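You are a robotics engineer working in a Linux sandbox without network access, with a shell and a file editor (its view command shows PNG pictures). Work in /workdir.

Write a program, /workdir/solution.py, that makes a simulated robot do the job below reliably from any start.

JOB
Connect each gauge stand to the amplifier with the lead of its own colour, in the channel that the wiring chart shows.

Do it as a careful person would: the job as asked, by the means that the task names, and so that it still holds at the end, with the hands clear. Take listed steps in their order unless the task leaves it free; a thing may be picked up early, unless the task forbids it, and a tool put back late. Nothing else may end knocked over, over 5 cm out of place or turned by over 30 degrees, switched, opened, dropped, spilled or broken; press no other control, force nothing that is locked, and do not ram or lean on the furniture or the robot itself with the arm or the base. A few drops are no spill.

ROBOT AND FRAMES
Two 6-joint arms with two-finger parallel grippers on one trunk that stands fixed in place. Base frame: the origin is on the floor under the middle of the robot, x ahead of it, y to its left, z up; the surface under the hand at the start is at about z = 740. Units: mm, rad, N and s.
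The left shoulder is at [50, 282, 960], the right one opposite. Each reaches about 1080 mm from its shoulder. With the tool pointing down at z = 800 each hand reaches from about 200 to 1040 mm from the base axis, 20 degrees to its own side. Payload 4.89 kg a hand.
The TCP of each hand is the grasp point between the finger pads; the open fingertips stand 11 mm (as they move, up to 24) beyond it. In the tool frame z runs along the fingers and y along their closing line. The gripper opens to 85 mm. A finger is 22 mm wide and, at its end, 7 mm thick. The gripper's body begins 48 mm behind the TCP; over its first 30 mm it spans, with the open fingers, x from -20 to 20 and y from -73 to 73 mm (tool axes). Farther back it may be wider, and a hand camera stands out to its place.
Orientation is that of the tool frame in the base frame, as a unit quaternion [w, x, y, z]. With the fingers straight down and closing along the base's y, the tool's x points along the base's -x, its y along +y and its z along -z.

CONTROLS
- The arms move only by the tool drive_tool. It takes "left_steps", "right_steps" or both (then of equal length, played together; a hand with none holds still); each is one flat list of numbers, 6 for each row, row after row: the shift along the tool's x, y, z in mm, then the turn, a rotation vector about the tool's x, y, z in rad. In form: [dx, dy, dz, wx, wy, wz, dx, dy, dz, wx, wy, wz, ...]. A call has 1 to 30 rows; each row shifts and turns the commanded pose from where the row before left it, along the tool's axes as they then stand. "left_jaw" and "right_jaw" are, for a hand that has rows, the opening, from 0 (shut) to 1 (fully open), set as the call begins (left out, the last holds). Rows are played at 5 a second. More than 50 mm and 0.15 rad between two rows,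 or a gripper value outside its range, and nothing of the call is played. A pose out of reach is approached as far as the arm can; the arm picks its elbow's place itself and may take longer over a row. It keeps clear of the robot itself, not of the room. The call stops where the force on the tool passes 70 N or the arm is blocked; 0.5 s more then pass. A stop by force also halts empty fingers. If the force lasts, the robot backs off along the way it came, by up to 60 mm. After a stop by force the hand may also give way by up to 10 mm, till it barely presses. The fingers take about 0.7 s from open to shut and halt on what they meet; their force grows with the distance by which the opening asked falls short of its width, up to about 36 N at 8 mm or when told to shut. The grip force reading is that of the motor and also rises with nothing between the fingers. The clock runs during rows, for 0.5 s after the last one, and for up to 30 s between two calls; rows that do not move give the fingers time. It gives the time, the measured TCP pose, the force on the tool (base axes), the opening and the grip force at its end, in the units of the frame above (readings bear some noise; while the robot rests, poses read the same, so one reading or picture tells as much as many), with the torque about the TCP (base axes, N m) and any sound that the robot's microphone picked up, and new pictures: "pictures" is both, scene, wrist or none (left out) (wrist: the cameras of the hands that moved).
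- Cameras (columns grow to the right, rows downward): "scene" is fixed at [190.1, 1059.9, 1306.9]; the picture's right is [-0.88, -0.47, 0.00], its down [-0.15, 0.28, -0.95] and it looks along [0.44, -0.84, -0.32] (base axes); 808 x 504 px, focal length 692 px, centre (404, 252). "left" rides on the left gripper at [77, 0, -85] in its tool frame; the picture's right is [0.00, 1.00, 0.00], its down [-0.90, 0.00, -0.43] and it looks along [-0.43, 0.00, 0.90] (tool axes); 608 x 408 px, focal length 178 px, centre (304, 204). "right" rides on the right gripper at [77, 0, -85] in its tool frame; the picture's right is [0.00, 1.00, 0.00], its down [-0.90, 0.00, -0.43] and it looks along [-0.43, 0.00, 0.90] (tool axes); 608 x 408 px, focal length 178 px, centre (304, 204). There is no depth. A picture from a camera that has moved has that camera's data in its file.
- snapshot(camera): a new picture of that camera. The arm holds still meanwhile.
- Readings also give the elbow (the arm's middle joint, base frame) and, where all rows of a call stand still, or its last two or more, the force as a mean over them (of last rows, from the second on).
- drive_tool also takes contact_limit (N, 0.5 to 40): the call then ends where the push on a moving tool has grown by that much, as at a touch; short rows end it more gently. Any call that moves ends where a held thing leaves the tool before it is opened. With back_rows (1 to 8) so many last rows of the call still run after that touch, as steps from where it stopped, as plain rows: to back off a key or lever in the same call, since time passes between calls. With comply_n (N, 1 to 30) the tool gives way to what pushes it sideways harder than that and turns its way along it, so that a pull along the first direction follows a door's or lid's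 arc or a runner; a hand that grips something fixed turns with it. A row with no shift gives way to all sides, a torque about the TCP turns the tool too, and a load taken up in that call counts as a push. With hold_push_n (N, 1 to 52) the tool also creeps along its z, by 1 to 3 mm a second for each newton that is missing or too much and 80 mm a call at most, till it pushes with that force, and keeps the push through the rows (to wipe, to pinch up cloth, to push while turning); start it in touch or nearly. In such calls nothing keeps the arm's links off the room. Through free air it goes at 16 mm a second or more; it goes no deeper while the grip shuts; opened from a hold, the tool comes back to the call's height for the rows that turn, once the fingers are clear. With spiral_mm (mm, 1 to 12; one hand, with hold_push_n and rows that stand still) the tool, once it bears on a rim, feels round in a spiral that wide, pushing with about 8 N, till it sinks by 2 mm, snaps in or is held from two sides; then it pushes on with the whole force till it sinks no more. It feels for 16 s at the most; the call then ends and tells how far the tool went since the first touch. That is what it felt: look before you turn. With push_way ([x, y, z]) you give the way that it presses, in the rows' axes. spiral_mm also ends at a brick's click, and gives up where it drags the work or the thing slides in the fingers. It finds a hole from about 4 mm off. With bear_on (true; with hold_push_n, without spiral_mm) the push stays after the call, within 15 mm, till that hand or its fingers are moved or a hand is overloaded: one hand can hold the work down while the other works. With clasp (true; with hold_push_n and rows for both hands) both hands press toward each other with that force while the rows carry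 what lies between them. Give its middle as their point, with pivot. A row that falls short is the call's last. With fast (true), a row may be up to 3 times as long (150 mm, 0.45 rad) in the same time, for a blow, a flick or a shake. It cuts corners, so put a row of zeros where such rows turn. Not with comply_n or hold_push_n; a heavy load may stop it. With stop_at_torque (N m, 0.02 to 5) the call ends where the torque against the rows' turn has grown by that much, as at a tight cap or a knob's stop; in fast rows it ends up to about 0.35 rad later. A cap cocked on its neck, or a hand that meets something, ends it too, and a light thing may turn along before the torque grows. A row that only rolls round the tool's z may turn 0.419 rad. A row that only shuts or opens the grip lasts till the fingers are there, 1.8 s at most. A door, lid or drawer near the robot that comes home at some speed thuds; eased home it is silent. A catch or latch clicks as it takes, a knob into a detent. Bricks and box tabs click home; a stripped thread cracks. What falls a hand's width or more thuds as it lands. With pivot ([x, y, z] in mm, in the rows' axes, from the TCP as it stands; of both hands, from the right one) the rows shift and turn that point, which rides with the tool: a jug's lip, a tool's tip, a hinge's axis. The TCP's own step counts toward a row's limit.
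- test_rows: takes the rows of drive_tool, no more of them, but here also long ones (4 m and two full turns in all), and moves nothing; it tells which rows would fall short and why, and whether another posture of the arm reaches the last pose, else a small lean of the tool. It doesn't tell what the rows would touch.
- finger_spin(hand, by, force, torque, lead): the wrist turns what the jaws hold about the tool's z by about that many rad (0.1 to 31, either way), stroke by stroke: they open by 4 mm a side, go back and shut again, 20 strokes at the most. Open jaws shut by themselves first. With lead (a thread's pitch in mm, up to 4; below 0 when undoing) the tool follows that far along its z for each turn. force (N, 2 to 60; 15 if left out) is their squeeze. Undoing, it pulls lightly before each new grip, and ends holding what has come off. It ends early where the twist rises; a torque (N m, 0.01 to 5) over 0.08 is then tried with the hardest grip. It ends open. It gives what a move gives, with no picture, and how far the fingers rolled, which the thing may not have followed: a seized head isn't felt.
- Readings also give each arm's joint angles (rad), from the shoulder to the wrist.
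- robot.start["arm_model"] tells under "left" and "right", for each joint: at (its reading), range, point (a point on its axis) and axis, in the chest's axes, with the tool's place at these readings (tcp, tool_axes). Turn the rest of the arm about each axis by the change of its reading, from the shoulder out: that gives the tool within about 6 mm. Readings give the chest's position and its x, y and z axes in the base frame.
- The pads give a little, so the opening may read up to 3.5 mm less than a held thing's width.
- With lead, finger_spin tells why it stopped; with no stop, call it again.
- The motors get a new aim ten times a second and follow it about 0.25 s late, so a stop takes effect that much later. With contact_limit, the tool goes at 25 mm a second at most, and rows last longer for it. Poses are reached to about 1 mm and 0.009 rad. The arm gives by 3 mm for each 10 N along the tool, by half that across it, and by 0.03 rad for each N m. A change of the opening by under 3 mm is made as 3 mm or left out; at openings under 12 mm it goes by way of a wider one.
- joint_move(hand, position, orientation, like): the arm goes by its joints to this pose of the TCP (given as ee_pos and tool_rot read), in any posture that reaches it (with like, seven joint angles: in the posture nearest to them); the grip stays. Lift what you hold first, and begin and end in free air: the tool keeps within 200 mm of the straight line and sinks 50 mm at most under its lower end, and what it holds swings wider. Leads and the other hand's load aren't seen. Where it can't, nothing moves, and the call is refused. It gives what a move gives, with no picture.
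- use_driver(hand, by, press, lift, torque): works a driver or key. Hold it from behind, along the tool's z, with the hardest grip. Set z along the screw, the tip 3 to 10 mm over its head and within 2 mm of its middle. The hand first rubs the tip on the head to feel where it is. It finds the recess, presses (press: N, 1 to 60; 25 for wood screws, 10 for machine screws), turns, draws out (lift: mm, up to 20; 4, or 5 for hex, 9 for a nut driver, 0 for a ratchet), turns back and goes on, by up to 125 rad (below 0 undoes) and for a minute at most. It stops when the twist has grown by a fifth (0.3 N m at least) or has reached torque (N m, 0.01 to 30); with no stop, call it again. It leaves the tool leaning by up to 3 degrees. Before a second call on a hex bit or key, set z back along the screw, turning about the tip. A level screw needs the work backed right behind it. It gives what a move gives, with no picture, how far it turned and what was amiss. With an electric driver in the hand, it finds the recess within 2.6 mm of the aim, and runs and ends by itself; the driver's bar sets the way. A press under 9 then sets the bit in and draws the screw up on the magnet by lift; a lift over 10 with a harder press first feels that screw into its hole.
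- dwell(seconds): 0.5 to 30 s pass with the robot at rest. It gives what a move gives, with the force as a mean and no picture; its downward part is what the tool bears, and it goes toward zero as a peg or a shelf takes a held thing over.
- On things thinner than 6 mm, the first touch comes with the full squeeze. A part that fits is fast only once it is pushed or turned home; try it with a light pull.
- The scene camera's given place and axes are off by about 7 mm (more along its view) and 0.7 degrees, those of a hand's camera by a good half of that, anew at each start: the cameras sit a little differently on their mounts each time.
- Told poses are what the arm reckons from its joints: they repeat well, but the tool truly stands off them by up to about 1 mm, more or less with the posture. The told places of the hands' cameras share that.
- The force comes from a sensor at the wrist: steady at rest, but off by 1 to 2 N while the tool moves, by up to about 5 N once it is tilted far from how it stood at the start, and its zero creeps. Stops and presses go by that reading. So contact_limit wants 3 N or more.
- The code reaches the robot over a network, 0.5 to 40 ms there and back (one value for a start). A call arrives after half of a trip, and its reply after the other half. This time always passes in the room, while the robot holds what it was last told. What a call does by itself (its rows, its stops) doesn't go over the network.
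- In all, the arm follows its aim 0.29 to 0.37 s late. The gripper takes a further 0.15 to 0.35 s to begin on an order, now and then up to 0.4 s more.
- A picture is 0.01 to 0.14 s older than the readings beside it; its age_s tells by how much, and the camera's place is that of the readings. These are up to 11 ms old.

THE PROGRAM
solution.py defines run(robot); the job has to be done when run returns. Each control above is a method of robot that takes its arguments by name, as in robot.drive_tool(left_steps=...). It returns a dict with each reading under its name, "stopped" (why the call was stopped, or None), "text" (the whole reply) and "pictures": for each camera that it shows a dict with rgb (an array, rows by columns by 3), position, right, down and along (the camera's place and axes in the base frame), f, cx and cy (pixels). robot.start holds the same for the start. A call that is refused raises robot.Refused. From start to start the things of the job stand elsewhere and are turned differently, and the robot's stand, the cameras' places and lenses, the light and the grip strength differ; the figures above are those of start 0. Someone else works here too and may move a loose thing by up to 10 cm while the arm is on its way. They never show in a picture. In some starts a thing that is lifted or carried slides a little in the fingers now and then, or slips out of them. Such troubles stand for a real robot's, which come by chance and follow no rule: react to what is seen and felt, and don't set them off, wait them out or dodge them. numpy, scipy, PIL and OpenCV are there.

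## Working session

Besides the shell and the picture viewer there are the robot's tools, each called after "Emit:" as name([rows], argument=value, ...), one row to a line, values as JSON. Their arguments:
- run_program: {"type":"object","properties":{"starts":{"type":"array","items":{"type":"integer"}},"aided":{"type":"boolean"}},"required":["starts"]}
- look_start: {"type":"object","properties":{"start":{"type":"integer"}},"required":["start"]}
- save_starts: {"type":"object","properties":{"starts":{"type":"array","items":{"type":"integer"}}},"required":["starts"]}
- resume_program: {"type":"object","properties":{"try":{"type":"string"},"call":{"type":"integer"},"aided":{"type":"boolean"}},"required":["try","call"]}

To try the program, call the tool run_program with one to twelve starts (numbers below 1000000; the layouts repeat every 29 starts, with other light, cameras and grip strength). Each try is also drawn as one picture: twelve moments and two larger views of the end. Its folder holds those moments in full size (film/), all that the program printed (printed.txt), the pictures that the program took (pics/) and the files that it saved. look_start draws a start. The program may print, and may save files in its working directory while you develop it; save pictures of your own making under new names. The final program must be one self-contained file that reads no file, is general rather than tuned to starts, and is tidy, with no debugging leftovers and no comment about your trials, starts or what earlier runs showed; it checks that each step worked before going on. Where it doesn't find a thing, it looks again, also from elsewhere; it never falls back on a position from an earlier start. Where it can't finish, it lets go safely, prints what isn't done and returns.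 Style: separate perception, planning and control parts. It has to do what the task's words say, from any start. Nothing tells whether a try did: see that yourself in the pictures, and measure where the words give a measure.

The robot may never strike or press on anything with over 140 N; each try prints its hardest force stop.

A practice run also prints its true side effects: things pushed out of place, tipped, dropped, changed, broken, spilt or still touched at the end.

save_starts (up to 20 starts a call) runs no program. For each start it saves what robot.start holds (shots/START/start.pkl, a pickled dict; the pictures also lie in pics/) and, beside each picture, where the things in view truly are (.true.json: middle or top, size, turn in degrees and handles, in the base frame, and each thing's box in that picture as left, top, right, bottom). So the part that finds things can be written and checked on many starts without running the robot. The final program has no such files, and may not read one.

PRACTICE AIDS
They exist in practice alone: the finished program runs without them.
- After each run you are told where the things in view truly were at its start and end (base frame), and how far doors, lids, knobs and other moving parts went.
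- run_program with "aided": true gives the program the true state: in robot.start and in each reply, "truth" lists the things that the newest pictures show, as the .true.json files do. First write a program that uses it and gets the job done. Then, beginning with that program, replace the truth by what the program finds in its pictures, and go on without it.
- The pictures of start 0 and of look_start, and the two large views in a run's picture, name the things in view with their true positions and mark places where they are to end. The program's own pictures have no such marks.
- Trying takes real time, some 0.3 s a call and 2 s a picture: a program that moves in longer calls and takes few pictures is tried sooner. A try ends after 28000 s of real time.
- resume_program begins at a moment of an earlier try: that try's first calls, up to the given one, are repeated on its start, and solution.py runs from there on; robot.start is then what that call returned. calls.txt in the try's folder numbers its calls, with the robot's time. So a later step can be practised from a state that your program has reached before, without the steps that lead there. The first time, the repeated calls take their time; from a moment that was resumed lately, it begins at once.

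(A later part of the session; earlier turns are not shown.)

```bash
cd /workdir/dev; cat parts/p7*
```

```text
# ----------------------------------------------------------------------------
# The job
# ----------------------------------------------------------------------------

# Views are given for the left hand, and mirrored for the right one.
# First looks: TCP x, y, z, yaw and tilt (degrees).
FIRST_VIEWS = ((640, 200, 990, 0, 40), (600, 330, 1000, 10, 35), (600, 130, 1020, -10, 30))
# Socket looks: the spot looked at (left of the amplifier), yaw, distance, elevation, tilt.
SOCKET_VIEWS = ((260, 0, 230, 25, 48), (290, 35, 300, 45, 25), (130, -10, 300, 60, 5), (80, -50, 270, 30, 42))
# Chart and bench looks: TCP ahead of the front faces, left of the amplifier, z, yaw, tilt.
CHART_VIEWS = ((-40, 140, 1060, -15, 78), (60, 130, 1090, -25, 82), (-100, 170, 1050, -20, 75))
BENCH_VIEWS = ((-60, 200, 985, 0, -10), (-30, 110, 1000, 0, -18), (-50, 380, 970, 0, 0))
PARKING = (500, 450, 1000, 0, 0)

CARRY_LIMIT = 9.0
PUSH_LIMIT = 48.0
BRACE_FORCE = 32.0
LABEL_HEIGHT = 17.0
SEATED_DEPTH = 13.0     # from here on a socket holds its plug
MOST_MOVES = 40


def mirrored(hand, x, y, z, yaw, tilt, origin=(0.0, 0.0)):
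    side = SIDES[hand]
    return Pose(np.array([origin[0] + x, origin[1] + side * y, z]), tool_axes(rad(side * yaw), rad(tilt)))


def viewpoint(target, yaw, distance, elevation, tilt):
    """The hand's pose that has its camera at this distance and bearing from a target."""
    axes = tool_axes(yaw, tilt)
    eye = target - distance * (math.cos(elevation) * heading(yaw) - math.sin(elevation) * UP)
    return Pose(eye - axes @ CAMERA_PLACE, axes)


def holding(held, plug, lean):
    """The hand's pose that puts a held plug (tool frame), pin ahead, at a level plug's place."""
    axes = tool_axes(plug.yaw, math.atan2(held.axis[2], -held.axis[0]))
    return Pose(plug.along(PIN_TIP) - axes @ held.along(PIN_TIP), axes).rolled(plug, lean)


def showing(held, plug, lean):
    """Like holding, but lowered till the camera sees the barrel's front against a stand's white label."""
    pose = holding(held, plug, 0)
    eye, front = pose.to_base(CAMERA_PLACE), plug.along(BARREL_HALF) + BARREL_RADIUS * UP
    behind = front + (front - eye) * (HOME_DEPTH + LINE_UP_GAP) / ((front - eye) @ plug.axis)
    return pose.moved(-np.clip(behind[2] - BENCH - LABEL_HEIGHT, 4, 18) * UP).rolled(plug, lean)


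class Job:
    """Looks, chooses a move, makes it and checks it, till every socket has its plug."""

    def __init__(self, robot):
        self.arms, self.scene = Arms(robot), Scene()
        start = robot.start
        self.planner = Planner(self.scene, {
            hand: Reach(start["arm_model"][hand], start["chest position"], start["chest axes"]) for hand in SIDES})
        self.surveyed = False
        self.presses = []

    # Looking

    def go(self, goals, opening=FULL_OPENING, plug=None, within=6.0):
        """Bring empty hands to poses, round whatever is known to be in the way."""
        routes = {hand: [goal] for hand, goal in goals.items()}
        if self.scene.boxes:
            obstacles = Obstacles(self.scene, plug)
            routes = {hand: obstacles.route(self.arms.aims[hand], goal, round(opening)) for hand, goal in goals.items()}
        self.arms.travel(routes, within, opening=opening)

    def park(self, *hands):
        self.go({hand: mirrored(hand, *PARKING) for hand in hands}, within=np.inf)

    def look_from(self, pose_of):
        self.go({hand: pose_of(hand) for hand in SIDES}, within=np.inf)
        return [self.arms.look(hand) for hand in SIDES]

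    @property
    def origin(self):
        """The foremost front face's x and the amplifier's y."""
        return min(box.x for box in self.scene.boxes.values()), self.scene.boxes[AMPLIFIER].y

    def survey(self):
        """Find the stands and the amplifier, and settle the cameras' mounts on their sockets."""
        names, boxes, pictures = [AMPLIFIER, *HUES], {}, []
        for view in FIRST_VIEWS:
            pictures += self.look_from(lambda hand: mirrored(hand, *view))
            boxes.update(find_boxes(pictures[-2:], [name for name in names if name not in boxes]))
            if len(boxes) == len(names):
                break
        else:
            raise Trouble("not found: " + ", ".join(name for name in names if name not in boxes))
        self.scene.boxes = boxes
        x, y = self.origin
        for left, yaw, distance, elevation, tilt in SOCKET_VIEWS:
            pictures += self.look_from(lambda hand: viewpoint(
                np.array([x, y + SIDES[hand] * left, BENCH + SOCKET_HEIGHT]),
                rad(SIDES[hand] * yaw), distance, rad(elevation), rad(tilt)))
        calibrate(pictures, boxes, self.arms.mounts, self.scene.filled)
        for colour in HUES:
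            boxes[colour].yaw = stand_yaw(pictures, boxes[colour])
        self.surveyed = True

    def read_wiring(self):
        readings = []
        for view in CHART_VIEWS:
            readings += filter(None, map(read_chart, self.look_from(lambda hand: mirrored(hand, *view, self.origin))))
            wiring = wiring_from(readings)
            if wiring:
                for colour, channel in wiring.items():
                    self.scene.wanted[colour, 0] = self.scene.wanted[AMPLIFIER, channel] = colour
                return
        raise Trouble("the wiring chart could not be read")

    def look_over_bench(self, view):
        """Add a view to what is known of the bench; gives whether every plug is accounted for."""
        scene, last = self.scene, view == BENCH_VIEWS[-1]
        for picture in self.look_from(lambda hand: mirrored(hand, *view, self.origin)):
            scene.bench.add(picture)
        gaps = {socket: scene.bench.standing_out(scene.entering(socket, HOME_DEPTH)) for socket in scene.filled}
        amiss = {socket for socket, gap in gaps.items() if gap is not None and gap > 6}
        if last:
            scene.home -= amiss
            scene.filled -= {socket for socket in amiss if gaps[socket] == np.inf}
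        scene.loose = [plug for colour in HUES for plug in
                       scene.bench.plugs(colour, len(scene.free_sockets(colour)), 0.52 if last else 0.62)]
        scene.bench.mark_cords(scene.loose)
        return last or (not amiss & scene.home and len(scene.loose) + len(scene.filled) == len(scene.wanted))

    def look_closely(self, hand, plugs):
        """Find lying plugs again in a picture from just above them."""
        scene, found = self.scene, []
        picture = self.arms.look(hand)
        scene.bench.add(picture)
        for old in plugs:
            pattern = plug_pattern(picture, old.colour, scene.bench.shown[-1])
            plug = fit_lying_plug(picture, old.colour, pattern, old.centre, 6)
            if plug.score < 0.55 or np.linalg.norm(plug.centre - old.centre) > 12:
                raise Trouble(f"the {old.colour} plug is not where it was")
            scene.loose = [plug if other is old else other for other in scene.loose]
            found.append(plug)
        scene.bench.mark_cords(scene.loose)
        return found

    # Drawing a lead aside

    def draw_aside(self, sweep):
        arms, hand, colour = self.arms, sweep.hand, sweep.pair.colour
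        self.planner.sweeps.append(colour)
        self.park(other_hand(hand))
        self.go({hand: sweep.poses[0].moved(HOVER * UP - 30 * sweep.pair.axis)})
        self.look_closely(hand, self.scene.plugs(colour))
        self.planner.at_work, pair = hand, self.scene.pair(colour)
        sweep = pair and self.planner.sweep(pair)
        if sweep is None or sweep.hand != hand:
            raise Trouble(f"no way aside for the {colour} lead")
        start, *rest = sweep.poses
        self.go({hand: start.moved(HOVER * UP)}, opening=0)
        arms.travel({hand: [start.moved(15 * UP)]}, step=15)
        arms.follow({hand: [start]}, step=3, contact_limit=5)
        if arms.pose(hand).position[2] > start.position[2] + 1.5:
            raise Trouble("something lies under the fingers")
        if arms.follow({hand: rest}, step=30, contact_limit=CARRY_LIMIT):
            raise Trouble(f"the {colour} lead caught on something")
        back = rest[-1].toward(rest[-2], 11 / rest[-1].gap(rest[-2])[0])
        arms.travel({hand: [back, back.moved(HOVER * UP)]}, step=15)

    # Handling a plug

    def approach(self, move):
        """Hover over the plug and look closely; gives the move as it stands after that look."""
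        for _ in range(3):
            self.park(other_hand(move.hand))
            self.go({move.hand: move.grip.pose(move.plug).moved(HOVER * UP)}, move.grip.opening, move.plug)
            plug, = self.look_closely(move.hand, [move.plug])
            again = self.planner.move_for(plug, move.socket, move.hand)
            if again is None:
                raise Trouble(f"no room to take the {plug.colour} plug")
            distance, angle = again.grip.pose(plug).gap(move.grip.pose(move.plug))
            same, move = again.hand == move.hand and distance < 25 and angle < 0.7, again
            if same:
                return move
        raise Trouble("no grip was settled on")

    def pick(self, move):
        """Take the plug; gives it in the tool frame."""
        arms, hand, grip = self.arms, move.hand, move.grip
        pose = grip.pose(move.plug)
        self.go({hand: pose.moved(HOVER * UP)}, grip.opening, move.plug)
        arms.travel({hand: [pose.moved(19 * UP)]}, step=20)
        arms.follow({hand: [pose]}, step=3, contact_limit=5)
        if arms.pose(hand).position[2] > pose.position[2] + 2:
            raise Trouble("something lies under the fingers")
        arms.set_opening(hand, 0)
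        if not -3.5 < arms.opening(hand) - grip.thickness < (1.5 if move.spot is None or not grip.turn else 10):
            raise Trouble(f"the fingers shut to {arms.opening(hand):.1f} mm, not on the plug alone")
        held = grip.held(move.plug).in_tool(arms.pose(hand))
        held.centre[1] = held.axis[1] = 0
        held.axis /= np.linalg.norm(held.axis)
        return (see_held(arms.look(hand), held, lying=True) if move.spot is None else None) or held

    def carry(self, move, poses):
        stopped = self.arms.follow({move.hand: poses}, step=30, contact_limit=CARRY_LIMIT)
        if self.arms.opening(move.hand) < move.grip.thickness / 2:
            raise Trouble(f"the {move.plug.colour} plug slipped out")
        if stopped:
            raise Trouble(f"the {move.plug.colour} lead caught on something")
        if self.arms.pose(move.hand).gap(poses[-1])[0] > 1.6:
            self.arms.travel({move.hand: poses[-1:]})

    def carry_to(self, move, held, goal):
        """Lift the plug over the other leads, carry it across and come down on a pose."""
        start = self.arms.aims[move.hand]
        height = BENCH + 20 + (CARRY_HEIGHT if start.gap(goal)[0] > 120 else HOVER)
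        start, above = (pose.moved(max(0, height - pose.position[2]) * UP) for pose in (start, goal))
        across = Obstacles(self.scene, move.plug).route(start, above, round(move.grip.thickness), held)
        self.carry(move, [start, *across, goal])

    def lay_down(self, move, held, spot):
        arms, pose = self.arms, move.grip.shut().pose(spot)
        self.carry_to(move, held, pose.moved(12 * UP))
        arms.follow({move.hand: [pose]}, step=3, contact_limit=4)
        self.release(move.hand)

    def release(self, hand):
        self.arms.set_opening(hand, max(RELEASE_OPENING, self.arms.opening(hand)))
        self.arms.follow({hand: [self.arms.aims[hand].raised(HOVER)]}, step=15)

    def line_up(self, move, held):
        """Hold the pin before the socket, and see where both are; gives the plug in the tool frame."""
        scene = self.scene
        box, index = scene.boxes[move.socket[0]], move.socket[1]
        pose = showing(held, scene.entering(move.socket, -LINE_UP_GAP), move.lean)
        self.carry_to(move, held, pose)
        picture = self.arms.look(move.hand)
        seen = see_held(picture, held, lying=False)
        if seen is None:
            self.carry(move, [pose.moved(-70 * heading(box.yaw))])
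            seen = see_held(self.arms.look(move.hand), held, lying=False)
            self.carry(move, [pose])
        if seen is None or np.linalg.norm(seen.centre - held.centre) > 7:
            raise Trouble(f"the {held.colour} plug has slid in the fingers")
        offset = socket_offset(picture, box, index)
        if offset is None:
            self.surveyed = False
            raise Trouble(f"no socket where that of the {box.name} box should be")
        box.x, box.y, _ = box.place([0, offset[0], 0])
        pose = holding(seen, scene.entering(move.socket, SEATED_DEPTH + 6), move.lean)
        if (Obstacles(replace(scene, loose=[])).room(hand_balls(pose, RELEASE_OPENING)) < 0
                or not self.planner.reach[move.hand].covers(pose)):
            raise Trouble(f"the {held.colour} plug sits askew in the fingers")
        return seen

    def depth(self, hand, held, socket):
        """How far the pin's tip is inside the box."""
        return self.scene.boxes[socket[0]].local(self.arms.pose(hand).to_base(held.along(PIN_TIP)))[0]

    def find_mouth(self, move, held):
        """Poke lightly at the socket; if the pin bears on the rim, feel round for the hole."""
        arms, hand, entry = self.arms, move.hand, self.scene.entering(move.socket, -7)
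        arms.travel({hand: [holding(held, entry, move.lean)]}, step=8)
        arms.centre(hand, held.along(PIN_TIP), entry.along(PIN_TIP))
        arms.shift(hand, 17 * entry.axis, step=1, contact_limit=6)
        for _ in range(2):
            if self.depth(hand, held, move.socket) > 6.5:
                return
            arms.feel_round(hand, entry.axis)
        if self.depth(hand, held, move.socket) < 6.5:
            raise Trouble(f"the {held.colour} pin did not find its socket")

    def push(self, hand, held, socket, limit, deepest):
        """Push a plug on till it snaps, the force passes a limit or it is at the deepest; then ease off."""
        arms, way = self.arms, self.scene.entering(socket, 0).axis
        rest, force = arms.force(hand) @ way, 0.0
        while not arms.snapped and force < limit and self.depth(hand, held, socket) < deepest:
            left = min(deepest, HOME_DEPTH) - self.depth(hand, held, socket)
            arms.shift(hand, np.clip(min(0.7 * left, (limit - force) / ARM_STIFFNESS + 1), 1.5, 7) * way, step=2.5)
            force = rest - arms.force(hand) @ way
        arms.shift(hand, -force / ARM_STIFFNESS * way)

    def insert(self, move, held):
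        """Push the plug in as far as it goes without shifting the box."""
        name, index = move.socket
        self.arms.snapped = False
        self.find_mouth(move, held)
        limit = 18 - abs(self.scene.boxes[name].offsets[index]) / 15
        self.push(move.hand, held, move.socket, limit, HOME_DEPTH + min(2, 3 - move.grip.along))
        if not self.arms.snapped and self.depth(move.hand, held, move.socket) < SEATED_DEPTH:
            raise Trouble(f"the {held.colour} pin jams in its socket")

    def hold_down(self, hand, pose):
        self.go({hand: pose.moved(BRACE_RISE * UP)}, opening=0)
        self.arms.travel({hand: [pose.moved(10 * UP)]}, step=15)
        if self.arms.follow({hand: [pose.moved(-8 * UP)]}, step=3, contact_limit=6):
            self.arms.bear_down(hand, BRACE_FORCE)

    def press_home(self, socket, hand=None):
        """Push a plug that is in its socket home from behind, where the fingers cannot slip on it."""
        arms, scene = self.arms, self.scene
        press = self.planner.press(socket, hand)
        if press is None:
            raise Trouble(f"no hand reaches the {scene.wanted[socket]} plug")
        hand, idle = press.hand, other_hand(press.hand)
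        plug = scene.entering(socket, SEATED_DEPTH - 6)
        pose = astride(plug, press.tilt, press.lean)
        self.park(idle)
        self.go({hand: pose.raised(HOVER)}, RELEASE_OPENING)
        arms.follow({hand: [pose.raised(20), pose]}, step=10, contact_limit=CARRY_LIMIT)
        arms.centre(hand, np.zeros(3), pose.position)
        arms.set_opening(hand, ASTRIDE_OPENING)
        if press.brace:
            self.hold_down(idle, press.brace)
        arms.snapped = False
        self.push(hand, plug.in_tool(pose), socket, PUSH_LIMIT, HOME_DEPTH + 5)
        if press.brace:
            arms.travel({idle: [press.brace.moved(BRACE_RISE * UP)]}, step=15)
            self.park(idle)
        arms.shift(hand, -3 * plug.axis)
        self.release(hand)
        if not arms.snapped:
            self.surveyed = False
            raise Trouble(f"the {plug.colour} plug did not snap home")
        scene.home.add(socket)

    def make(self, move):
        held = self.pick(move)
        try:
            if move.spot is not None:
                self.lay_down(move, held, move.spot)
                self.planner.relayed = move
                return
            held = self.line_up(move, held)
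            self.insert(move, held)
        except Trouble:
            self.put_aside(move, held)
            raise
        self.release(move.hand)
        self.scene.filled.add(move.socket)
        self.scene.loose = [plug for plug in self.scene.loose if plug is not move.plug]
        if self.arms.snapped:
            self.scene.home.add(move.socket)
        else:
            self.press_home(move.socket, move.hand)

    def put_aside(self, move, held):
        """After a failure, lay a plug that is still held back on the bench."""
        arms, hand = self.arms, move.hand
        if arms.opening(hand) < move.grip.thickness / 2:
            return
        if move.spot is None and self.depth(hand, held, move.socket) > -15:
            arms.shift(hand, -30 * held.in_base(arms.pose(hand)).axis, step=5)
        now = held.in_base(arms.pose(hand))
        spot = self.planner.spot_for(replace(move, plug=now), Obstacles(self.scene, move.plug))
        self.lay_down(move, held, spot or move.plug)

    def free_hands(self):
        """Open the fingers of a hand that is down by the work, and raise it."""
        for hand in SIDES:
            if self.arms.pose(hand).position[2] < BENCH + 75:
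                self.release(hand)

    # The whole

    def missing(self):
        return [socket for socket in self.scene.wanted if socket not in self.scene.home]

    def step(self):
        """Look, and do the next thing; gives True once the look shows that nothing is left to do."""
        scene, planner, earlier = self.scene, self.planner, self.scene.bench
        if not self.surveyed:
            self.survey()
            earlier = None
        if not scene.wanted:
            self.read_wiring()
        scene.bench = BenchView(scene.boxes, scene.seated())
        for view in BENCH_VIEWS:
            complete = self.look_over_bench(view)
            for box in scene.boxes.values():
                if earlier is not None and scene.bench.change_at(box, earlier) > 0.1:
                    self.surveyed = False
                    raise Trouble(f"the {box.name} box has been moved")
            if not complete:
                continue
            if not self.missing():
                return True
            for socket in scene.filled - scene.home:
                if self.presses.count(socket) < 2:
                    self.presses.append(socket)
                    return self.press_home(socket)
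            sweep = planner.next_sweep()
            if sweep is not None:
                return self.draw_aside(sweep)
            move = planner.next_move(3) or planner.next_move(25)
            if move is not None:
                try:
                    move = self.approach(move)
                    return self.make(move)
                except Trouble:
                    planner.failures.append(move)
                    raise
        raise Trouble("no plug that can be taken was found")

    def work(self):
        troubles = 0
        for _ in range(MOST_MOVES):
            try:
                if self.step():
                    break
                troubles = 0
            except Trouble as trouble:
                print(f"Trying again: {trouble}.")
                troubles += 1
                self.free_hands()
            if troubles >= 4:
                break
        self.park(*SIDES)

    def report(self):
        if not self.scene.wanted:
            print("Not done: no lead is connected.")
        for name, index in self.missing():
            place = f"channel {index + 1}" if name == AMPLIFIER else f"the {name} stand"
            print(f"Not done: the {self.scene.wanted[name, index]} lead is not in {place}.")
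        if self.scene.wanted and not self.missing():
            print("All four stands are connected.")


def run(robot):
    job = Job(robot)
    try:
        job.work()
    except (Trouble, robot.Refused) as trouble:
        print(f"Stopped: {trouble}.")
    job.report()
```

```bash
cd /workdir/dev; cat parts/p4*; cat parts/p1*
```

```text
# ----------------------------------------------------------------------------
# Perception: plugs and cords
# ----------------------------------------------------------------------------

LEAD_CHROMA = {"red": 0.7, "yellow": 0.55, "green": 0.3, "blue": 0.55}
MAP_STEP = 2.0
HIDDEN = 255


def lead_paint(picture, colour):
    """How much of each pixel a lead of this colour fills."""
    return np.clip(picture.chroma[colour] / LEAD_CHROMA[colour], 0, 1)


def bench_view(picture, boxes):
    """The pixels in which neither the gripper nor a box hides the bench."""
    shown = picture.clear > 0
    for box in boxes.values():
        for low, high in box.blocks():
            shown &= ~picture.hull_mask(box.place(lattice(*zip(low, high))), grow=2)
    return shown.astype(np.float32)


def without_plugs(picture, mask, plugs, grow=3):
    for plug in plugs:
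        mask = mask * ~picture.hull_mask(barrel_rims(plug), grow)
    return mask


def plug_pattern(picture, colour, shown):
    """What a lying plug looks like: groups of (layer, points in its own frame, weight)."""
    paint = lead_paint(picture, colour) * shown
    others = np.max([picture.colour[name] for name in HUES if name != colour], axis=0) * shown
    dark = np.clip((0.75 - picture.bright) / 0.4, 0, 1) * (1 - paint) * shown
    level = [BARREL_RADIUS]
    return [(np.maximum(paint, 0.4 * others), lattice(range(-14, 15, 7), [-4.5, 0, 4.5], level), 0.75),
            (paint, lattice([-12, -4, 4, 12], [-11.5, 11.5], level), -0.5),
            (paint, lattice([25, 30, 36, 42], [-2, 2], level), -0.4),
            (paint, lattice([-24], [-7, 7], level), -0.2),
            (dark, lattice([-25, -23], [0], level), 0.15),
            (ndimage.maximum_filter(paint, 3), lattice([-34, -39], [0], [6]), 0.2)]


def barrel_rims(plug):
    """Points round both ends of a more or less level plug's barrel."""
    angles = np.arange(24) * math.pi / 12
    across = heading(plug.yaw + math.pi / 2)
    rim = np.outer(np.cos(angles), across) + np.outer(np.sin(angles), np.cross(plug.axis, across))
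    return (plug.along(np.array([[-BARREL_HALF], [BARREL_HALF]])) + BARREL_RADIUS * rim).reshape(-1, 3)


def outline_score(picture, paint, plug):
    """How sharply the paint ends along the outline that this plug's barrel would have."""
    pixels, _ = picture.project(barrel_rims(plug))
    hull = cv2.convexHull(pixels.astype(np.float32))[:, 0]
    edges = np.roll(hull, -1, axis=0) - hull
    lengths = np.linalg.norm(edges, axis=1)
    outward = edges[:, ::-1] * [1, -1] / np.maximum(lengths, 1e-6)[:, None]
    points = hull + np.multiply.outer((np.arange(6) + 0.5) / 6, edges)
    step = picture.read(paint, points - 1.3 * outward) - picture.read(paint, points + 1.3 * outward)
    return (step.mean(axis=0) * lengths).sum() / lengths.sum()


def fit_lying_plug(picture, colour, pattern, seed, reach):
    """The plug that fits best within reach mm of a seed point on the bench."""
    shifts = np.arange(-reach, reach + 1, 3)
    places = lattice(seed[0] + shifts, seed[1] + shifts, np.arange(-12, 12) * math.pi / 12)
    start = places[np.argmax(pattern_scores(picture, pattern, places))]
    paint = pattern[1][0]

    def likeness(place):
        return pattern_scores(picture, pattern, place[None])[0]

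    place, _ = polish(lambda p: likeness(p) + outline_score(picture, paint, lying_plug(colour, *p)),
                      start, (1.5, 1.5, 0.08), rounds=25)
    return lying_plug(colour, *place, likeness(place))


def boot_slide(picture, plug):
    """How far along its axis a plug's barrel and black boot show from their supposed place, and how clearly."""
    paint = picture.colour[plug.colour]
    dark = np.clip((0.75 - picture.bright) / 0.35, 0, 1) * (1 - paint)
    side = np.cross(plug.axis, picture.eye - plug.along(BOOT_END))
    side /= np.linalg.norm(side)
    slides = np.arange(-22, 6.1, 0.5)

    def mean(layer, first, last, width):
        line = plug.along(slides[:, None] + np.linspace(first, last, 12)) + 3.2 * np.cross(side, plug.axis)
        return np.mean([picture.sample(layer, line + aside * side) for aside in (-width, 0, width)], axis=(0, 2))

    scores = (0.5 * mean(dark, BOOT_END, -BARREL_HALF, 1) + 0.5 * mean(paint, -BARREL_HALF, 0, 4)
              - 0.5 * mean(paint, BOOT_END, -BARREL_HALF, 4))
    return slides[np.argmax(scores)], scores.max()


class BenchView:
    """Pictures of the bench taken while nothing moved, and what they show together."""

    def __init__(self, boxes, seated):
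        self.boxes, self.seated = boxes, seated
        self.pictures, self.shown, self.cords = [], [], []
        xs, ys = np.arange(480, 1000, MAP_STEP), np.arange(-900, 900, MAP_STEP)
        self.grid = lattice(xs, ys, [BENCH + BARREL_RADIUS]).reshape(len(xs), len(ys), 3)

    def add(self, picture):
        self.pictures.append(picture)
        self.shown.append(without_plugs(picture, bench_view(picture, self.boxes), self.seated))

    def plugs(self, colour, count, least):
        """Up to so many lying plugs of a colour; each is sought with the surer ones blanked out."""
        found = []
        for _ in range(count):
            fits = []
            for picture, shown in zip(self.pictures, self.shown):
                pattern = plug_pattern(picture, colour, without_plugs(picture, shown, found, grow=1))
                pixels, depth = picture.project(self.grid)
                mass = cv2.GaussianBlur(picture.read(pattern[1][0], pixels) * (depth > 20), (0, 0), 6 / MAP_STEP)
                peaks = np.argwhere((mass == ndimage.maximum_filter(mass, 11)) & (mass > 0.3))
                for cell in sorted(peaks, key=lambda c: -mass[tuple(c)])[:5]:
                    plug = fit_lying_plug(picture, colour, pattern, self.grid[tuple(cell)], 9)
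                    if plug.score > least and all(np.linalg.norm(plug.centre - own.centre) > 12 for own in found):
                        fits.append((plug.score - np.linalg.norm(plug.centre - picture.eye) / 1500, plug))
            found += [plug for _, plug in sorted(fits, key=lambda fit: -fit[0])[:1]]
        return found

    def mark_cords(self, loose):
        """Note for each pixel the colours of cord that it shows or may hide, one bit each."""
        self.cords = []
        for picture, shown in zip(self.pictures, self.shown):
            bits = np.zeros(shown.shape, np.uint8)
            for bit, colour in enumerate(HUES):
                paint = without_plugs(picture, lead_paint(picture, colour) > 0.22,
                                      [plug for plug in loose if plug.colour == colour])
                bits |= paint.astype(np.uint8) << bit
            self.cords.append(np.where(shown > 0, bits, HIDDEN))

    def _agreed(self, points):
        """The bits that all pictures have at these points."""
        agreed = np.full(points.shape[:-1], HIDDEN)
        for picture, bits in zip(self.pictures, self.cords):
            pixels, depth = picture.project(points)
            agreed &= np.where(depth > 20, picture.read(bits, pixels, outside=HIDDEN, order=0), HIDDEN)
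        return agreed

    def cords_over(self, points, but=None):
        """For points of the bench: whether a cord (but for one colour) lies on them, or hangs above them."""
        agreed = self._agreed(points[..., None, :] * [1, 1, 0] + np.outer(BENCH + np.arange(3, 52, 6), UP))
        others = sum(1 << bit for bit, colour in enumerate(HUES) if colour != but)
        return ((agreed & others > 0) & (agreed < HIDDEN)).any(axis=-1)

    def plain(self, least):
        """A map of the cells where the light grey bench shows."""
        plain = np.zeros(self.grid.shape[:2], bool)
        for picture, shown in zip(self.pictures, self.shown):
            pixels, depth = picture.project(self.grid * [1, 1, 0] + BENCH * UP)
            plain |= (picture.read(picture.pale * shown, pixels) > least) & (depth > 20)
        return plain

    def bare(self):
        """A map of the cells where plain bench shows and no cord is."""
        return self.plain(0.62) & ~self.cords_over(self.grid)

    def edges(self):
        """The x of the bench's front edge, and for each side the y of its end."""
        plain = self.plain(0.55)
        _, middle = self.cells(self.boxes[AMPLIFIER].socket())
        front = np.argmax(plain[:, middle - 150:middle + 150].mean(axis=1) > 0.6)
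        strip = ndimage.uniform_filter1d(plain[front + 5:front + 70].mean(axis=0), 9) > 0.3
        ends = {side: middle + side * np.argmin(np.r_[strip[middle::side][:-1], False]) for side in (1, -1)}
        return self.grid[front, 0, 0], {side: self.grid[0, end, 1] for side, end in ends.items()}

    def standing_out(self, plug):
        """How far a plug stands out from its seated place: infinity if it is gone, None if it is hidden."""
        fits = [boot_slide(picture, plug) for picture in self.pictures
                if picture.sample(picture.clear, plug.along(np.array([-50.0, -25.0, 0.0]))).min() > 0.99
                and np.linalg.norm(picture.eye - plug.centre) < 450]
        if not fits:
            return None
        slide, clearness = max(fits, key=lambda fit: fit[1])
        return -slide if clearness > 0.25 else np.inf

    def change_at(self, box, earlier):
        """The share of a box's top and rim that looks otherwise than in an earlier view from the same places."""
        across = np.arange(-box.half_width - 12, box.half_width + 13, 3)
        points = box.place(lattice(range(0, 124, 3), across, [72]))
        changed, seen = 0, 0
        for now, then in zip(self.pictures, earlier.pictures[:2]):
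            if np.linalg.norm(now.eye - box.socket()) < 480:
                clear = now.sample(now.clear, points) > 0.99
                changed += (np.abs(now.sample(now.pale, points) - then.sample(then.pale, points)) > 0.3)[clear].sum()
                seen += clear.sum()
        return changed / max(seen, len(points) / 2)

    def cells(self, points):
        cells = np.round((points[..., :2] - self.grid[0, 0, :2]) / MAP_STEP).astype(int)
        return tuple(np.moveaxis(np.clip(cells, 0, np.array(self.grid.shape[:2]) - 1), -1, 0))


def barrel_ends(held):
    """The two arcs between which a held barrel's paint shows: its rounded front and its black boot."""
    angles = rad(10) * np.arange(-6, 7)
    arc = np.outer(np.sin(angles), ACROSS) + np.outer(np.cos(angles), np.cross(held.axis, ACROSS))
    return held.along(BARREL_HALF - 3.2) + BARREL_RADIUS * arc, held.along(-BARREL_HALF - 2) + BOOT_RADIUS * arc


def find_arc(picture, colour, arc, paint_side):
    """The middle pixel of the paint's edge that has an arc's shape, and how clear that edge is."""
    pixels, _ = picture.project(picture.tool.to_base(arc))
    inward = np.gradient(pixels, axis=0)[:, ::-1] * [1, -1]
    inward *= paint_side * np.sign(inward[:, 1].sum()) / np.linalg.norm(inward, axis=1, keepdims=True)
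    across, down = np.arange(-3, 3.1, 0.2), np.arange(-12, 12.1, 0.2)
    shifts = lattice(across, down)

    def step(layer, width):
        inner, outer = (picture.read(layer, pixels + shifts[:, None] + way * width * inward) for way in (1, -1))
        return ndimage.gaussian_filter((inner - outer).mean(axis=1).reshape(len(across), -1), 2).ravel()

    clearness = step(picture.colour[colour], 3.0)
    best = np.argmax(step(picture.chroma[colour], 1.2) * np.clip(clearness / max(0.6 * clearness.max(), 0.1), 0, 1))
    return pixels.mean(axis=0) + shifts[best], clearness[best]


def see_held(picture, held, lying):
    """How a plug sits in the fingers (tool frame), starting from a guess; None if it does not show.

    While it is lying its height is known. Once it is lifted it rather sinks than slides.
    """
    seen = [find_arc(picture, held.colour, arc, side) for arc, side in zip(barrel_ends(held), (-1, 1))]
    line = np.linspace(seen[0][0] + [0, 3], seen[1][0] + [0, 7], 24)
    hidden = sum(picture.read(picture.colour[name], line) for name in HUES if name != held.colour)
    if min(clearness for _, clearness in seen) < 0.2 or (hidden > 0.6).sum() > 1:
        return None
    spread = np.array([5, 0.7, 0.4, 0.12, 0.02] if lying else [1.2, 0.7, 2, 0.06, 0.02])
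    own_axes = np.column_stack([held.axis, ACROSS, np.cross(held.axis, ACROSS)])

    def moved(slide, left, rise, pitch, yaw):
        if lying:
            rise += BARREL_HALF * abs(math.sin(pitch))
        axis = own_axes @ [1, yaw, math.tan(pitch)]
        return replace(held, centre=held.centre + own_axes @ [slide, left, rise], axis=axis / np.linalg.norm(axis))

    def residuals(x):
        middles = [picture.project(picture.tool.to_base(arc))[0].mean(axis=0) for arc in barrel_ends(moved(*x))]
        return np.r_[np.ravel(np.subtract(middles, [pixel for pixel, _ in seen])) / 0.35, x / spread]

    fits = [optimize.least_squares(residuals, spread * [0, 0, 0, way, 0], x_scale=spread) for way in (-0.3, 0.3)]
    return moved(*min(fits, key=lambda fit: fit.cost).x)
# ----------------------------------------------------------------------------
# Perception: pictures
# ----------------------------------------------------------------------------

class Picture:
    """A hand camera's picture, white-balanced, with its projection.

    mount is the camera's live correction: a shift and a turn in its own axes.
    """

    def __init__(self, data, hand, tool, opening, mount):
        self.hand, self.tool, self.opening, self.mount = hand, tool, opening, mount
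        self.told_position = np.array(data["position"], float)
        told = np.array([data["right"], data["down"], data["along"]], float)
        self.told_axes = Rotation.from_matrix(told).as_matrix()
        self.f = data["f"]
        self.middle = np.array([data["cx"], data["cy"]]) - 0.5
        self.rgb = self._balanced(np.asarray(data["rgb"], np.float32))
        self.bright = self.rgb.max(axis=2)
        self.pale = self.rgb.min(axis=2)
        self.colour, self.chroma = self._colours()
        self.clear = self._not_gripper()

    @staticmethod
    def _balanced(rgb):
        """Scale the channels so that the grey bench and walls come out as 1."""
        pixels = cv2.blur(rgb, (5, 5))[::4, ::4].reshape(-1, 3)
        high = pixels.max(axis=1)
        greyish = high - pixels.min(axis=1) < 0.3 * high
        lit = greyish & (high >= np.percentile(high[greyish], 65))
        return rgb / np.median(pixels[lit], axis=0).astype(np.float32)

    def _colours(self):
        """For each lead colour: how surely a pixel has it, and how much of it."""
        smooth = cv2.GaussianBlur(self.rgb, (0, 0), 0.6)
        hue = cv2.cvtColor(cv2.GaussianBlur(self.rgb, (0, 0), 0.8), cv2.COLOR_RGB2HSV)[..., 0]
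        spread = smooth.max(axis=2) - smooth.min(axis=2)
        vivid = np.clip((spread / (smooth.max(axis=2) + 0.15) - 0.09) / 0.16, 0, 1)
        colour, chroma = {}, {}
        for name, middle in HUES.items():
            off = np.abs((hue - middle + 180) % 360 - 180)
            window = np.clip(((24 if name in ("red", "yellow") else 40) - off) / 8, 0, 1)
            colour[name], chroma[name] = vivid * window, spread * window
        return colour, chroma

    def _not_gripper(self):
        balls = gripper_balls(round(self.opening))
        pixels, depth = self.project(self.tool.to_base(balls[:, :3]))
        slack = 2.5 if self.mount.any() else 7.0
        mask = np.ones(self.bright.shape, np.float32)
        for (u, v), z, radius in zip(pixels, depth, balls[:, 3]):
            if z > radius + 10:
                cv2.circle(mask, (round(u), round(v)), round((radius + slack) * self.f / z), 0, -1)
        mask[round(self.middle[1] + 0.6 * self.f):] = 0
        return mask

    def frame(self, mount=None):
        """The camera's place and its axes (rows: right, down, along)."""
        mount = self.mount if mount is None else mount
        return (self.told_position + mount[:3] @ self.told_axes,
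                turn_matrix(mount[3:]) @ self.told_axes)

    @property
    def eye(self):
        return self.frame()[0]

    def project(self, points, mount=None):
        position, axes = self.frame(mount)
        local = (np.asarray(points) - position) @ axes.T
        depth = local[..., 2]
        pixels = local[..., :2] * self.f / np.maximum(depth, 1.0)[..., None] + self.middle
        return pixels, depth

    def ray(self, pixels):
        flat = (np.asarray(pixels, float) - self.middle) / self.f
        return np.concatenate([flat, np.ones_like(flat[..., :1])], axis=-1) @ self.frame()[1]

    def on_level(self, pixels, height):
        ray = self.ray(pixels)
        return self.eye + ray * ((height - self.eye[2]) / ray[..., 2:])

    @staticmethod
    def read(layer, pixels, outside=0.0, order=1):
        where = np.moveaxis(np.asarray(pixels)[..., ::-1], -1, 0)
        return ndimage.map_coordinates(layer, where, order=order, cval=outside)

    def sample(self, layer, points):
        return self.read(layer, self.project(points)[0])

    def hull_mask(self, points, grow=0):
        """The pixels that the convex hull of some points covers."""
        mask = np.zeros(self.bright.shape, np.uint8)
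        pixels, depth = self.project(points)
        if (depth > 10).sum() >= 3:
            hull = cv2.convexHull(np.clip(pixels[depth > 10], -5000, 5000).round().astype(np.int32))
            cv2.fillConvexPoly(mask, hull, 1)
            if grow:
                cv2.polylines(mask, [hull], True, 1, 2 * grow + 1)
        return mask > 0


def polish(score, start, steps, rounds=60):
    """Climb to the nearest peak of score; steps gives the scale of each unknown."""
    steps = np.asarray(steps, float)
    simplex = np.vstack([np.zeros(len(steps)), np.eye(len(steps))])
    best = optimize.minimize(lambda x: -score(start + x * steps), simplex[0], method="Nelder-Mead",
                             options={"initial_simplex": simplex, "xatol": 0.03, "fatol": 1e-4,
                                      "maxfev": rounds * len(steps)})
    return start + best.x * steps, -best.fun
```

```bash
cd /workdir/dev; cat debug.py; cat s.py; cat tv.py; cat top.py; cat t16.py; cat t7.py; ls; ls ../runs | tail -30
```

```text
# ---- development logging ----
import pickle, sys, time, traceback
_F=open('notes.txt','w'); _LOG=[]; _T0=time.time(); _J=[]; _TRUTH={}
def _n(*a): print(*a,file=_F,flush=True)
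def _r(v,k=1): return np.round(np.asarray(v,float),k).tolist()
def _pl(p): return '%s(%.0f,%.0f,%.0f|%.2f)'%(p.colour[0],*p.centre[:2],np.degrees(p.yaw),p.score)
def _mv(m): return 'None' if m is None else '%s->%s %s t%.0f s%.0f a%.0f o%d c%.0f%s'%(_pl(m.plug),m.socket[0][0]+str(m.socket[1]+1),m.hand[0].upper(),np.degrees(m.grip.tilt),np.degrees(m.grip.skew),m.grip.along,m.grip.opening,m.cost,(' lean%.0f'%np.degrees(m.lean) if m.lean else '') if m.spot is None else ' RELAY'+_pl(m.spot))
def _who():
    f=sys._getframe(2); out=[]
    while f:
        if isinstance(f.f_locals.get('self'),Job) and f.f_code.co_name not in ('step','work','make','<lambda>'): out.append(f.f_code.co_name)
        f=f.f_back
    return '/'.join(out[::-1])
_play=Arms.play; _calls=[0]
def _p(self,paths,opening=None,**o):
    self.readings.pop('heard',None); s=_play(self,paths,opening,**o); _calls[0]+=1; R=self.readings
    _n('   #%d t%.1f rt%.0f %s'%(_calls[0],R['time'],time.time()-_T0,_who()),*['%s%s F%s w%.1f e%.1f/%.3f'%(h[0].upper(),_r(R[h+'_ee_pos']),_r(R[h+'_force']),R[h+'_grip_width'],*self.pose(h).gap(self.aims[h])) for h in paths],R.get('heard') or '',(s or '')[:150])
    return s
Arms.play=_p
def _look(self,hand):
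    rep=self.robot.snapshot(camera=hand); data=rep['pictures'][hand]; _calls[0]+=1
    sc=_J[0].scene
    _LOG.append(dict(call=_calls[0],who=_who(),hand=hand,tool=(self.pose(hand).position,self.pose(hand).axes),opening=self.opening(hand),mount=self.mounts[hand].copy(),
        data=dict(data,rgb=cv2.imencode('.png',np.asarray(data['rgb']))[1]),truth=rep.get('truth'),boxes={n:(b.x,b.y,b.yaw) for n,b in sc.boxes.items()},done=set(sc.filled),wanted=dict(sc.wanted)))
    _n('   #%d pic%d %s %s'%(_calls[0],len(_LOG)-1,hand,_who()))
    return Picture(data,hand,self.pose(hand),self.opening(hand),self.mounts[hand])
Arms.look=_look
def _wrap(owner,name,show):
    f=getattr(owner,name) if owner else globals()[name]
    def g(*a,**k):
        t=time.process_time(); r=f(*a,**k); _n(name,'[%.1fs]'%(time.process_time()-t),show(r,*a)); return r
    setattr(owner,name,g) if owner else globals().__setitem__(name,g)
_wrap(Planner,'next_move',lambda r,s,k:'lim%d '%k+_mv(r)+'   of '+' '.join(map(_pl,s.scene.loose)))
_wrap(Planner,'move_for',lambda r,*a:_mv(r))
def _sh(r,p,h,lying=None):
    if r is None: return None
    b=r.in_base(p.tool); g=h.in_base(p.tool); return _r([*((b.centre-g.centre)@level_axes(g.yaw)),np.degrees(math.asin(b.axis[2]))])
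_wrap(None,'see_held',_sh)
_wrap(Planner,'next_sweep',lambda r,*a:r and (_pl(r.pair)+' risk%.2f'%r.risk,r.hand,[_r(p.position[:2],0) for p in r.poses]))
_wrap(Job,'look_over_bench',lambda r,j,v:(r,{k[0][0]+str(k[1]+1):j.scene.bench.standing_out(j.scene.entering(k,HOME_DEPTH)) for k in j.scene.filled}))
_wrap(Planner,'press',lambda r,*a:r and (r.hand,round(np.degrees(r.tilt)),r.brace and (_r(r.brace.position,0),_r(np.degrees(r.brace.angles),0))))
_dp=Job.depth
def _depth(self,*a): r=_dp(self,*a); _n('      d%.1f'%r); return r
Job.depth=_depth
_wrap(None,'socket_offset',lambda r,*a:r if r is None else _r(r))
_wrap(None,'wiring_from',lambda r,x:(r,len(x)))
_wrap(None,'calibrate',lambda r,p,b,m,f:({n[0]:sum(s[1]==n for s in r) for n in b},[_r(v[:3]) for v in m.values()]))
_wrap(Job,'survey',lambda r,j:{n[0]:_r([b.x,b.y,np.degrees(b.yaw)]) for n,b in j.scene.boxes.items()})
_ti=Trouble.__init__
def _tr(self,*a): _ti(self,*a); _n('TROUBLE',*a)
Trouble.__init__=_tr
_ji=Job.__init__
def _j(self,robot): _ji(self,robot); _J.append(self)
Job.__init__=_j
_run=run
def run(robot):
    try: _run(robot)
    except Exception: _n(traceback.format_exc()); raise
    finally: pickle.dump(_LOG,open('log.pkl','wb'))
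# s.py RUNGLOB : one line per attempt
import sys,re,glob
inf=float('inf')
for d in sorted(glob.glob('/workdir/runs/'+sys.argv[1])):
    print('==',d[14:]); cur=''; call=0; pic=''; F=[]; first=''; dep=None; last=''
    def flush():
        global cur,F
        endpush()
        if cur: print(cur)
        cur=''
    def endpush():
        global cur,F
        if F: cur+=' F%.0f/d%s'%(max(F),dep)
        F=[]
    for l in open(d+'/notes.txt'):
        l=l.rstrip(); m=re.match(r'\s+#(\d+) (\S+) (\S+) (\S*)',l)
        if m:
            call=int(m[1])
            if m[2].startswith('pic'): pic=m[2][3:]
            elif m[4].endswith('/push'): F.append(-float(re.search(r'F\[([^,]*)',l)[1]))
            else:
                endpush()
                if m[4].endswith('find_mouth') and 'stopped' in l: cur+=' !%s'%('')
            if 'snap' in l: cur+=' SNAP'
            if 'thud' in l: cur+=' THUD#%d'%call
            continue
        if re.match(r'\s+d-?[\d.]+$',l): dep=l.strip()[1:]; continue
        l=re.sub(r' \[[\d.]+s\]','',l); w=l.split(' ',1)
        if w[0]=='next_move':
            if 'None' in l[:22] and 'lim3' in l: continue
            flush(); cur='#%d p%s '%(call,pic)+re.sub(r'\|[\d.]+|lim3 | t20| s0| a0| o\d+| c\d+','',w[1].split('   of')[0]); first=re.sub(r'\|[\d.]+| c\d+','',w[1].split('   of')[0].split('>')[-1])
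        elif w[0]=='next_sweep':
            if w[1]!='None': flush(); cur='#%d p%s sweep %s'%(call,pic,re.sub(r'\|[\d.]+','',eval(w[1])[0]))
        elif w[0]=='move_for':
            t=re.sub(r'\|[\d.]+| c\d+','',w[1].split('>')[-1])
            if t.split('RELAY')[0]!=first.split('RELAY')[0]: cur+=' => '+t; first=t
        elif w[0]=='see_held':
            v=eval(w[1])
            if v is None or abs(v[0])>2.5 or abs(v[3])>3: cur+=' held%s'%(v and '(%.0f,%.0f°)'%(v[0],v[3]))
        elif w[0]=='socket_offset':
            v=eval(w[1])
            if v is None or max(map(abs,v))>1: cur+=' off%s'%v
        elif w[0]=='look_over_bench':
            ok,st=eval(re.sub(r'np.float64','',w[1])); bad={k:(None if v is None else round(v) if v<inf else v) for k,v in st.items() if v is None or abs(v)>2.5}
            endpush(); s=('' if ok else ' ?')+(' st'+str(bad).replace("'",'').replace(' ','') if bad and '-t' in sys.argv else ''); cur+=s
        elif w[0]=='press': endpush(); cur+=' press'+('B' if '[' in l else '')
        elif w[0]=='variant': cur+=' V'+w[1]
        elif w[0]=='TROUBLE': endpush(); cur+=' [#%d %s]'%(call,w[1][:60].replace('the ',''))
        elif w[0]=='survey':
            flush()
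            if '-s' in sys.argv: print('survey',l[7:].replace("'",'').replace(', ',','))
        elif w[0] not in('calibrate','wiring_from'): cur+=' {%s}'%l[:100]
    flush()
# tv.py RUNNO start:k,k,.. ...  top views at the first bench look at or after picture k (k<0 -> raw picture -k)
from top import *
ims=[];raw=[]
for a in sys.argv[2:]:
    s,ks=a.split(':'); run='%s_start%s'%(sys.argv[1],s); L=load(run); lk=looks(L)
    for k in map(int,ks.split(',')):
        if k<0: raw.append(label(cv2.resize(bgr(pic(L[-k]))[::-1,::-1],None,fx=.75,fy=.75,interpolation=cv2.INTER_AREA),'%s p%d %s'%(s,-k,L[-k]['who'][-14:])))
        else:
            k=next((x for x in lk if x>=k-1),lk[-1]); ims.append(label(view(L,k,.42,yh=550),'%s p%d'%(s,k)))
def grid(v,n):
    if not v: return []
    h,w=max(i.shape[0] for i in v),max(i.shape[1] for i in v); out=np.zeros((h*-(-len(v)//n),1390,3),np.uint8)
    for j,i in enumerate(v): out[j//n*h:j//n*h+i.shape[0],j%n*w:j%n*w+i.shape[1]]=i
    return [out]
cv2.imwrite('m0.png',np.vstack(grid(ims,3)+grid(raw,3)))
# top.py RUN [first last] : rectified top view at each bench look
from v import *
def top(ps,sc,k=0.62,xr=(540,930),yh=470,z=747):
    yc=sc.boxes[AMPLIFIER].y
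    xs=np.arange(xr[1],xr[0],-1/k); ys=np.arange(yc+yh,yc-yh,-1/k)
    g=lattice(xs,ys,[z]).reshape(len(xs),len(ys),3); out=np.zeros(g.shape,np.uint8); best=np.full(g.shape[:2],1e9)
    for p in ps:
        px,d=p.project(g); im=cv2.remap(bgr(p),*px.astype(np.float32).transpose(2,0,1),cv2.INTER_LINEAR)
        c=np.linalg.norm(g-p.eye,axis=2)+1000*(p.read(p.clear,px)<.5)+5000*(d<10); m=c<best; out[m]=im[m]; best[m]=c[m]
    return out
def looks(L): return [k for k,e in enumerate(L[:-1]) if e['who'].startswith('look_over') and e['hand']=='left' and not L[k-1]['who'].startswith('look_over')]
def view(L,k,kk,yh=640):
    x0=min(v[0] for v in L[k]['boxes'].values()); return top([pic(L[k]),pic(L[k+1])],scene(L[k]),k=kk,xr=(x0-270,x0+50),yh=yh)
if __name__=='__main__':
    if sys.argv[1]=='-n':   # top.py -n N RUNGLOB
        ims=[]
        for d in sorted(glob.glob('/workdir/runs/'+sys.argv[3])):
            L=load(d[14:]); ks=looks(L)
            for n in map(int,sys.argv[2].split(',')):
                if n<len(ks): ims.append(label(view(L,ks[n],.55),'%s %d'%(d[14:],ks[n])))
        mont(ims,2,'/workdir/dev/m0.png'); sys.exit()
    L=load(sys.argv[1]); ks=looks(L)
    if len(sys.argv)>2: ks=[k for k in ks if int(sys.argv[2])<=k<=int(sys.argv[3])]
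    mont([label(view(L,k,.55),k) for k in ks[:14]],2,'/workdir/dev/m0.png')
from t7 import *
from t7 import _pl,_mv
for d in sorted(glob.glob('/workdir/runs/01[234]_*')):
    run=d[14:]
    if run[:3]=='012' and run!='012_start5': continue
    L=load(run); k=[k for k,e in enumerate(L) if e['who'].startswith(('choose','look_over'))][0]
    sc,pl=setup(L,[k,k+1]); o,c=pl.lead_order(); print(run,'%.2f'%c,end=' ')
    for col in HUES:
        p=sc.pair(col); g=c-pl.lead_order(col)[1]
        if p and g>.2 and col[0] in 'ry': w=pl.sweep(p); print('%s:%.2f/%s'%(col[0],g,w and '%.2f'%w.risk),end=' ')
    for _ in range(4):
        t=time.time(); w=pl.next_sweep()
        if w is None: break
        print(' SWEEP',w.pair.colour[0],end='')
        side=cord_side(w.pair); e=w.poses[-1].position
        sc.loose=[p for p in sc.loose if p.colour!=w.pair.colour]+[lying_plug(w.pair.colour,e[0]-55+dx,e[1]-side*250,-side*rad(100)) for dx in (-21,21)]
    o,c=pl.lead_order(); print('',''.join(x[0] for x in o),'%.2f'%c,{s[0][0]+str(s[1]+1):[None if l is None else round(np.degrees(l)) for l in v] for s in sc.wanted for v in [[pl.lean_at(s,Grip(t).pose(sc.entering(s,28))) for t in TILTS]] if any(l!=0 for l in v)})
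from v import *
import time,truth
def _pl(p): return '%s(%.0f,%.0f,%.0f|%.2f)'%(p.colour[0],*p.centre[:2],np.degrees(p.yaw),p.score)
def _mv(m): return 'None' if m is None else '%s->%s %s t%.0f s%.0f a%.0f o%d c%.0f%s'%(_pl(m.plug),m.socket[0][0]+str(m.socket[1]+1),m.hand[0].upper(),np.degrees(m.grip.tilt),np.degrees(m.grip.skew),m.grip.along,m.grip.opening,m.cost,(' lean%.0f'%np.degrees(m.lean) if m.lean else '') if m.spot is None else ' RELAY'+_pl(m.spot))
st=truth.start(0); reach={h:Reach(st['arm_model'][h],st['chest position'],st['chest axes']) for h in SIDES}
def setup(L,ks):
    sc=scene(L[ks[0]]); sc.bench=BenchView(sc.boxes,sc.seated())
    for k in ks: sc.bench.add(pic(L[k]))
    sc.loose=[p for c in HUES for p in sc.bench.plugs(c,len(sc.free_sockets(c)),.55)]
    sc.bench.mark_cords(sc.loose); return sc,Planner(sc,reach)
if __name__=='__main__':
  for run in ('010_start0','010_start16'):
    L=load(run)
    for k,e in enumerate(L[:60]):
        if e['who']=='line_up':
            p=pic(e); g=Grip(p.tool.angles[1]); pl=lying_plug('red',0,0,0); h=pl.in_tool(g.pose(pl)).in_base(p.tool)
            print(run,k,max([(np.round(boot_slide(p,replace(h,colour=c),12)[::-1],2).tolist(),c) for c in HUES]))
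        if e['who'].startswith('choose') and e['hand']=='left' and run=='010_start16':
            t=time.time(); sc,pl=setup(L,[k,k+1]); t1=time.time(); m=pl.next_move(3); print(run,k,_mv(m),'%.1f %.1f'%(t1-t,time.time()-t1))
    for i in range(4):
        for h in SIDES:
            sc=scene(L[20]); pl=Planner(sc,reach); o='left' if h=='right' else 'right'; t=time.time()
            r=pl.brace((AMPLIFIER,i),o,h,Grip(rad(20)).pose(sc.entering((AMPLIFIER,i),14))); print(i,h,r and (sc.boxes[AMPLIFIER].local(r.position).round(),np.degrees(r.angles).round()),'%.1f'%(time.time()-t))
ba0.py
build.sh
debug.py
e1.py
e2.py
e3.py
e4.py
e5.py
ed.py
kin.py
m0.png
m1.png
mont.py
n.py
o1.py
o2.py
p.py
parts
parts_v12
s.py
sol.py
t1.py
t10.py
t11.py
t12.py
t13.py
t14.py
t15.py
t16.py
t17.py
t18.py
t19.py
t2.py
t20.py
t21.py
t3.py
t4.py
t5.py
t6.py
t7.py
t8.py
t9.py
top.py
truth.py
tv.py
v.py
xlib.py
012_start6
012_start7
012_start9
013_start0
013_start16
013_start8
014_start1
014_start10
014_start12
014_start14
014_start21
014_start23
014_start25
014_start26
014_start3
014_start6
014_start7
014_start9
015_start1
015_start10
015_start12
015_start13
015_start14
015_start15
015_start18
015_start20
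015_start26
015_start3
015_start5
015_start9
```

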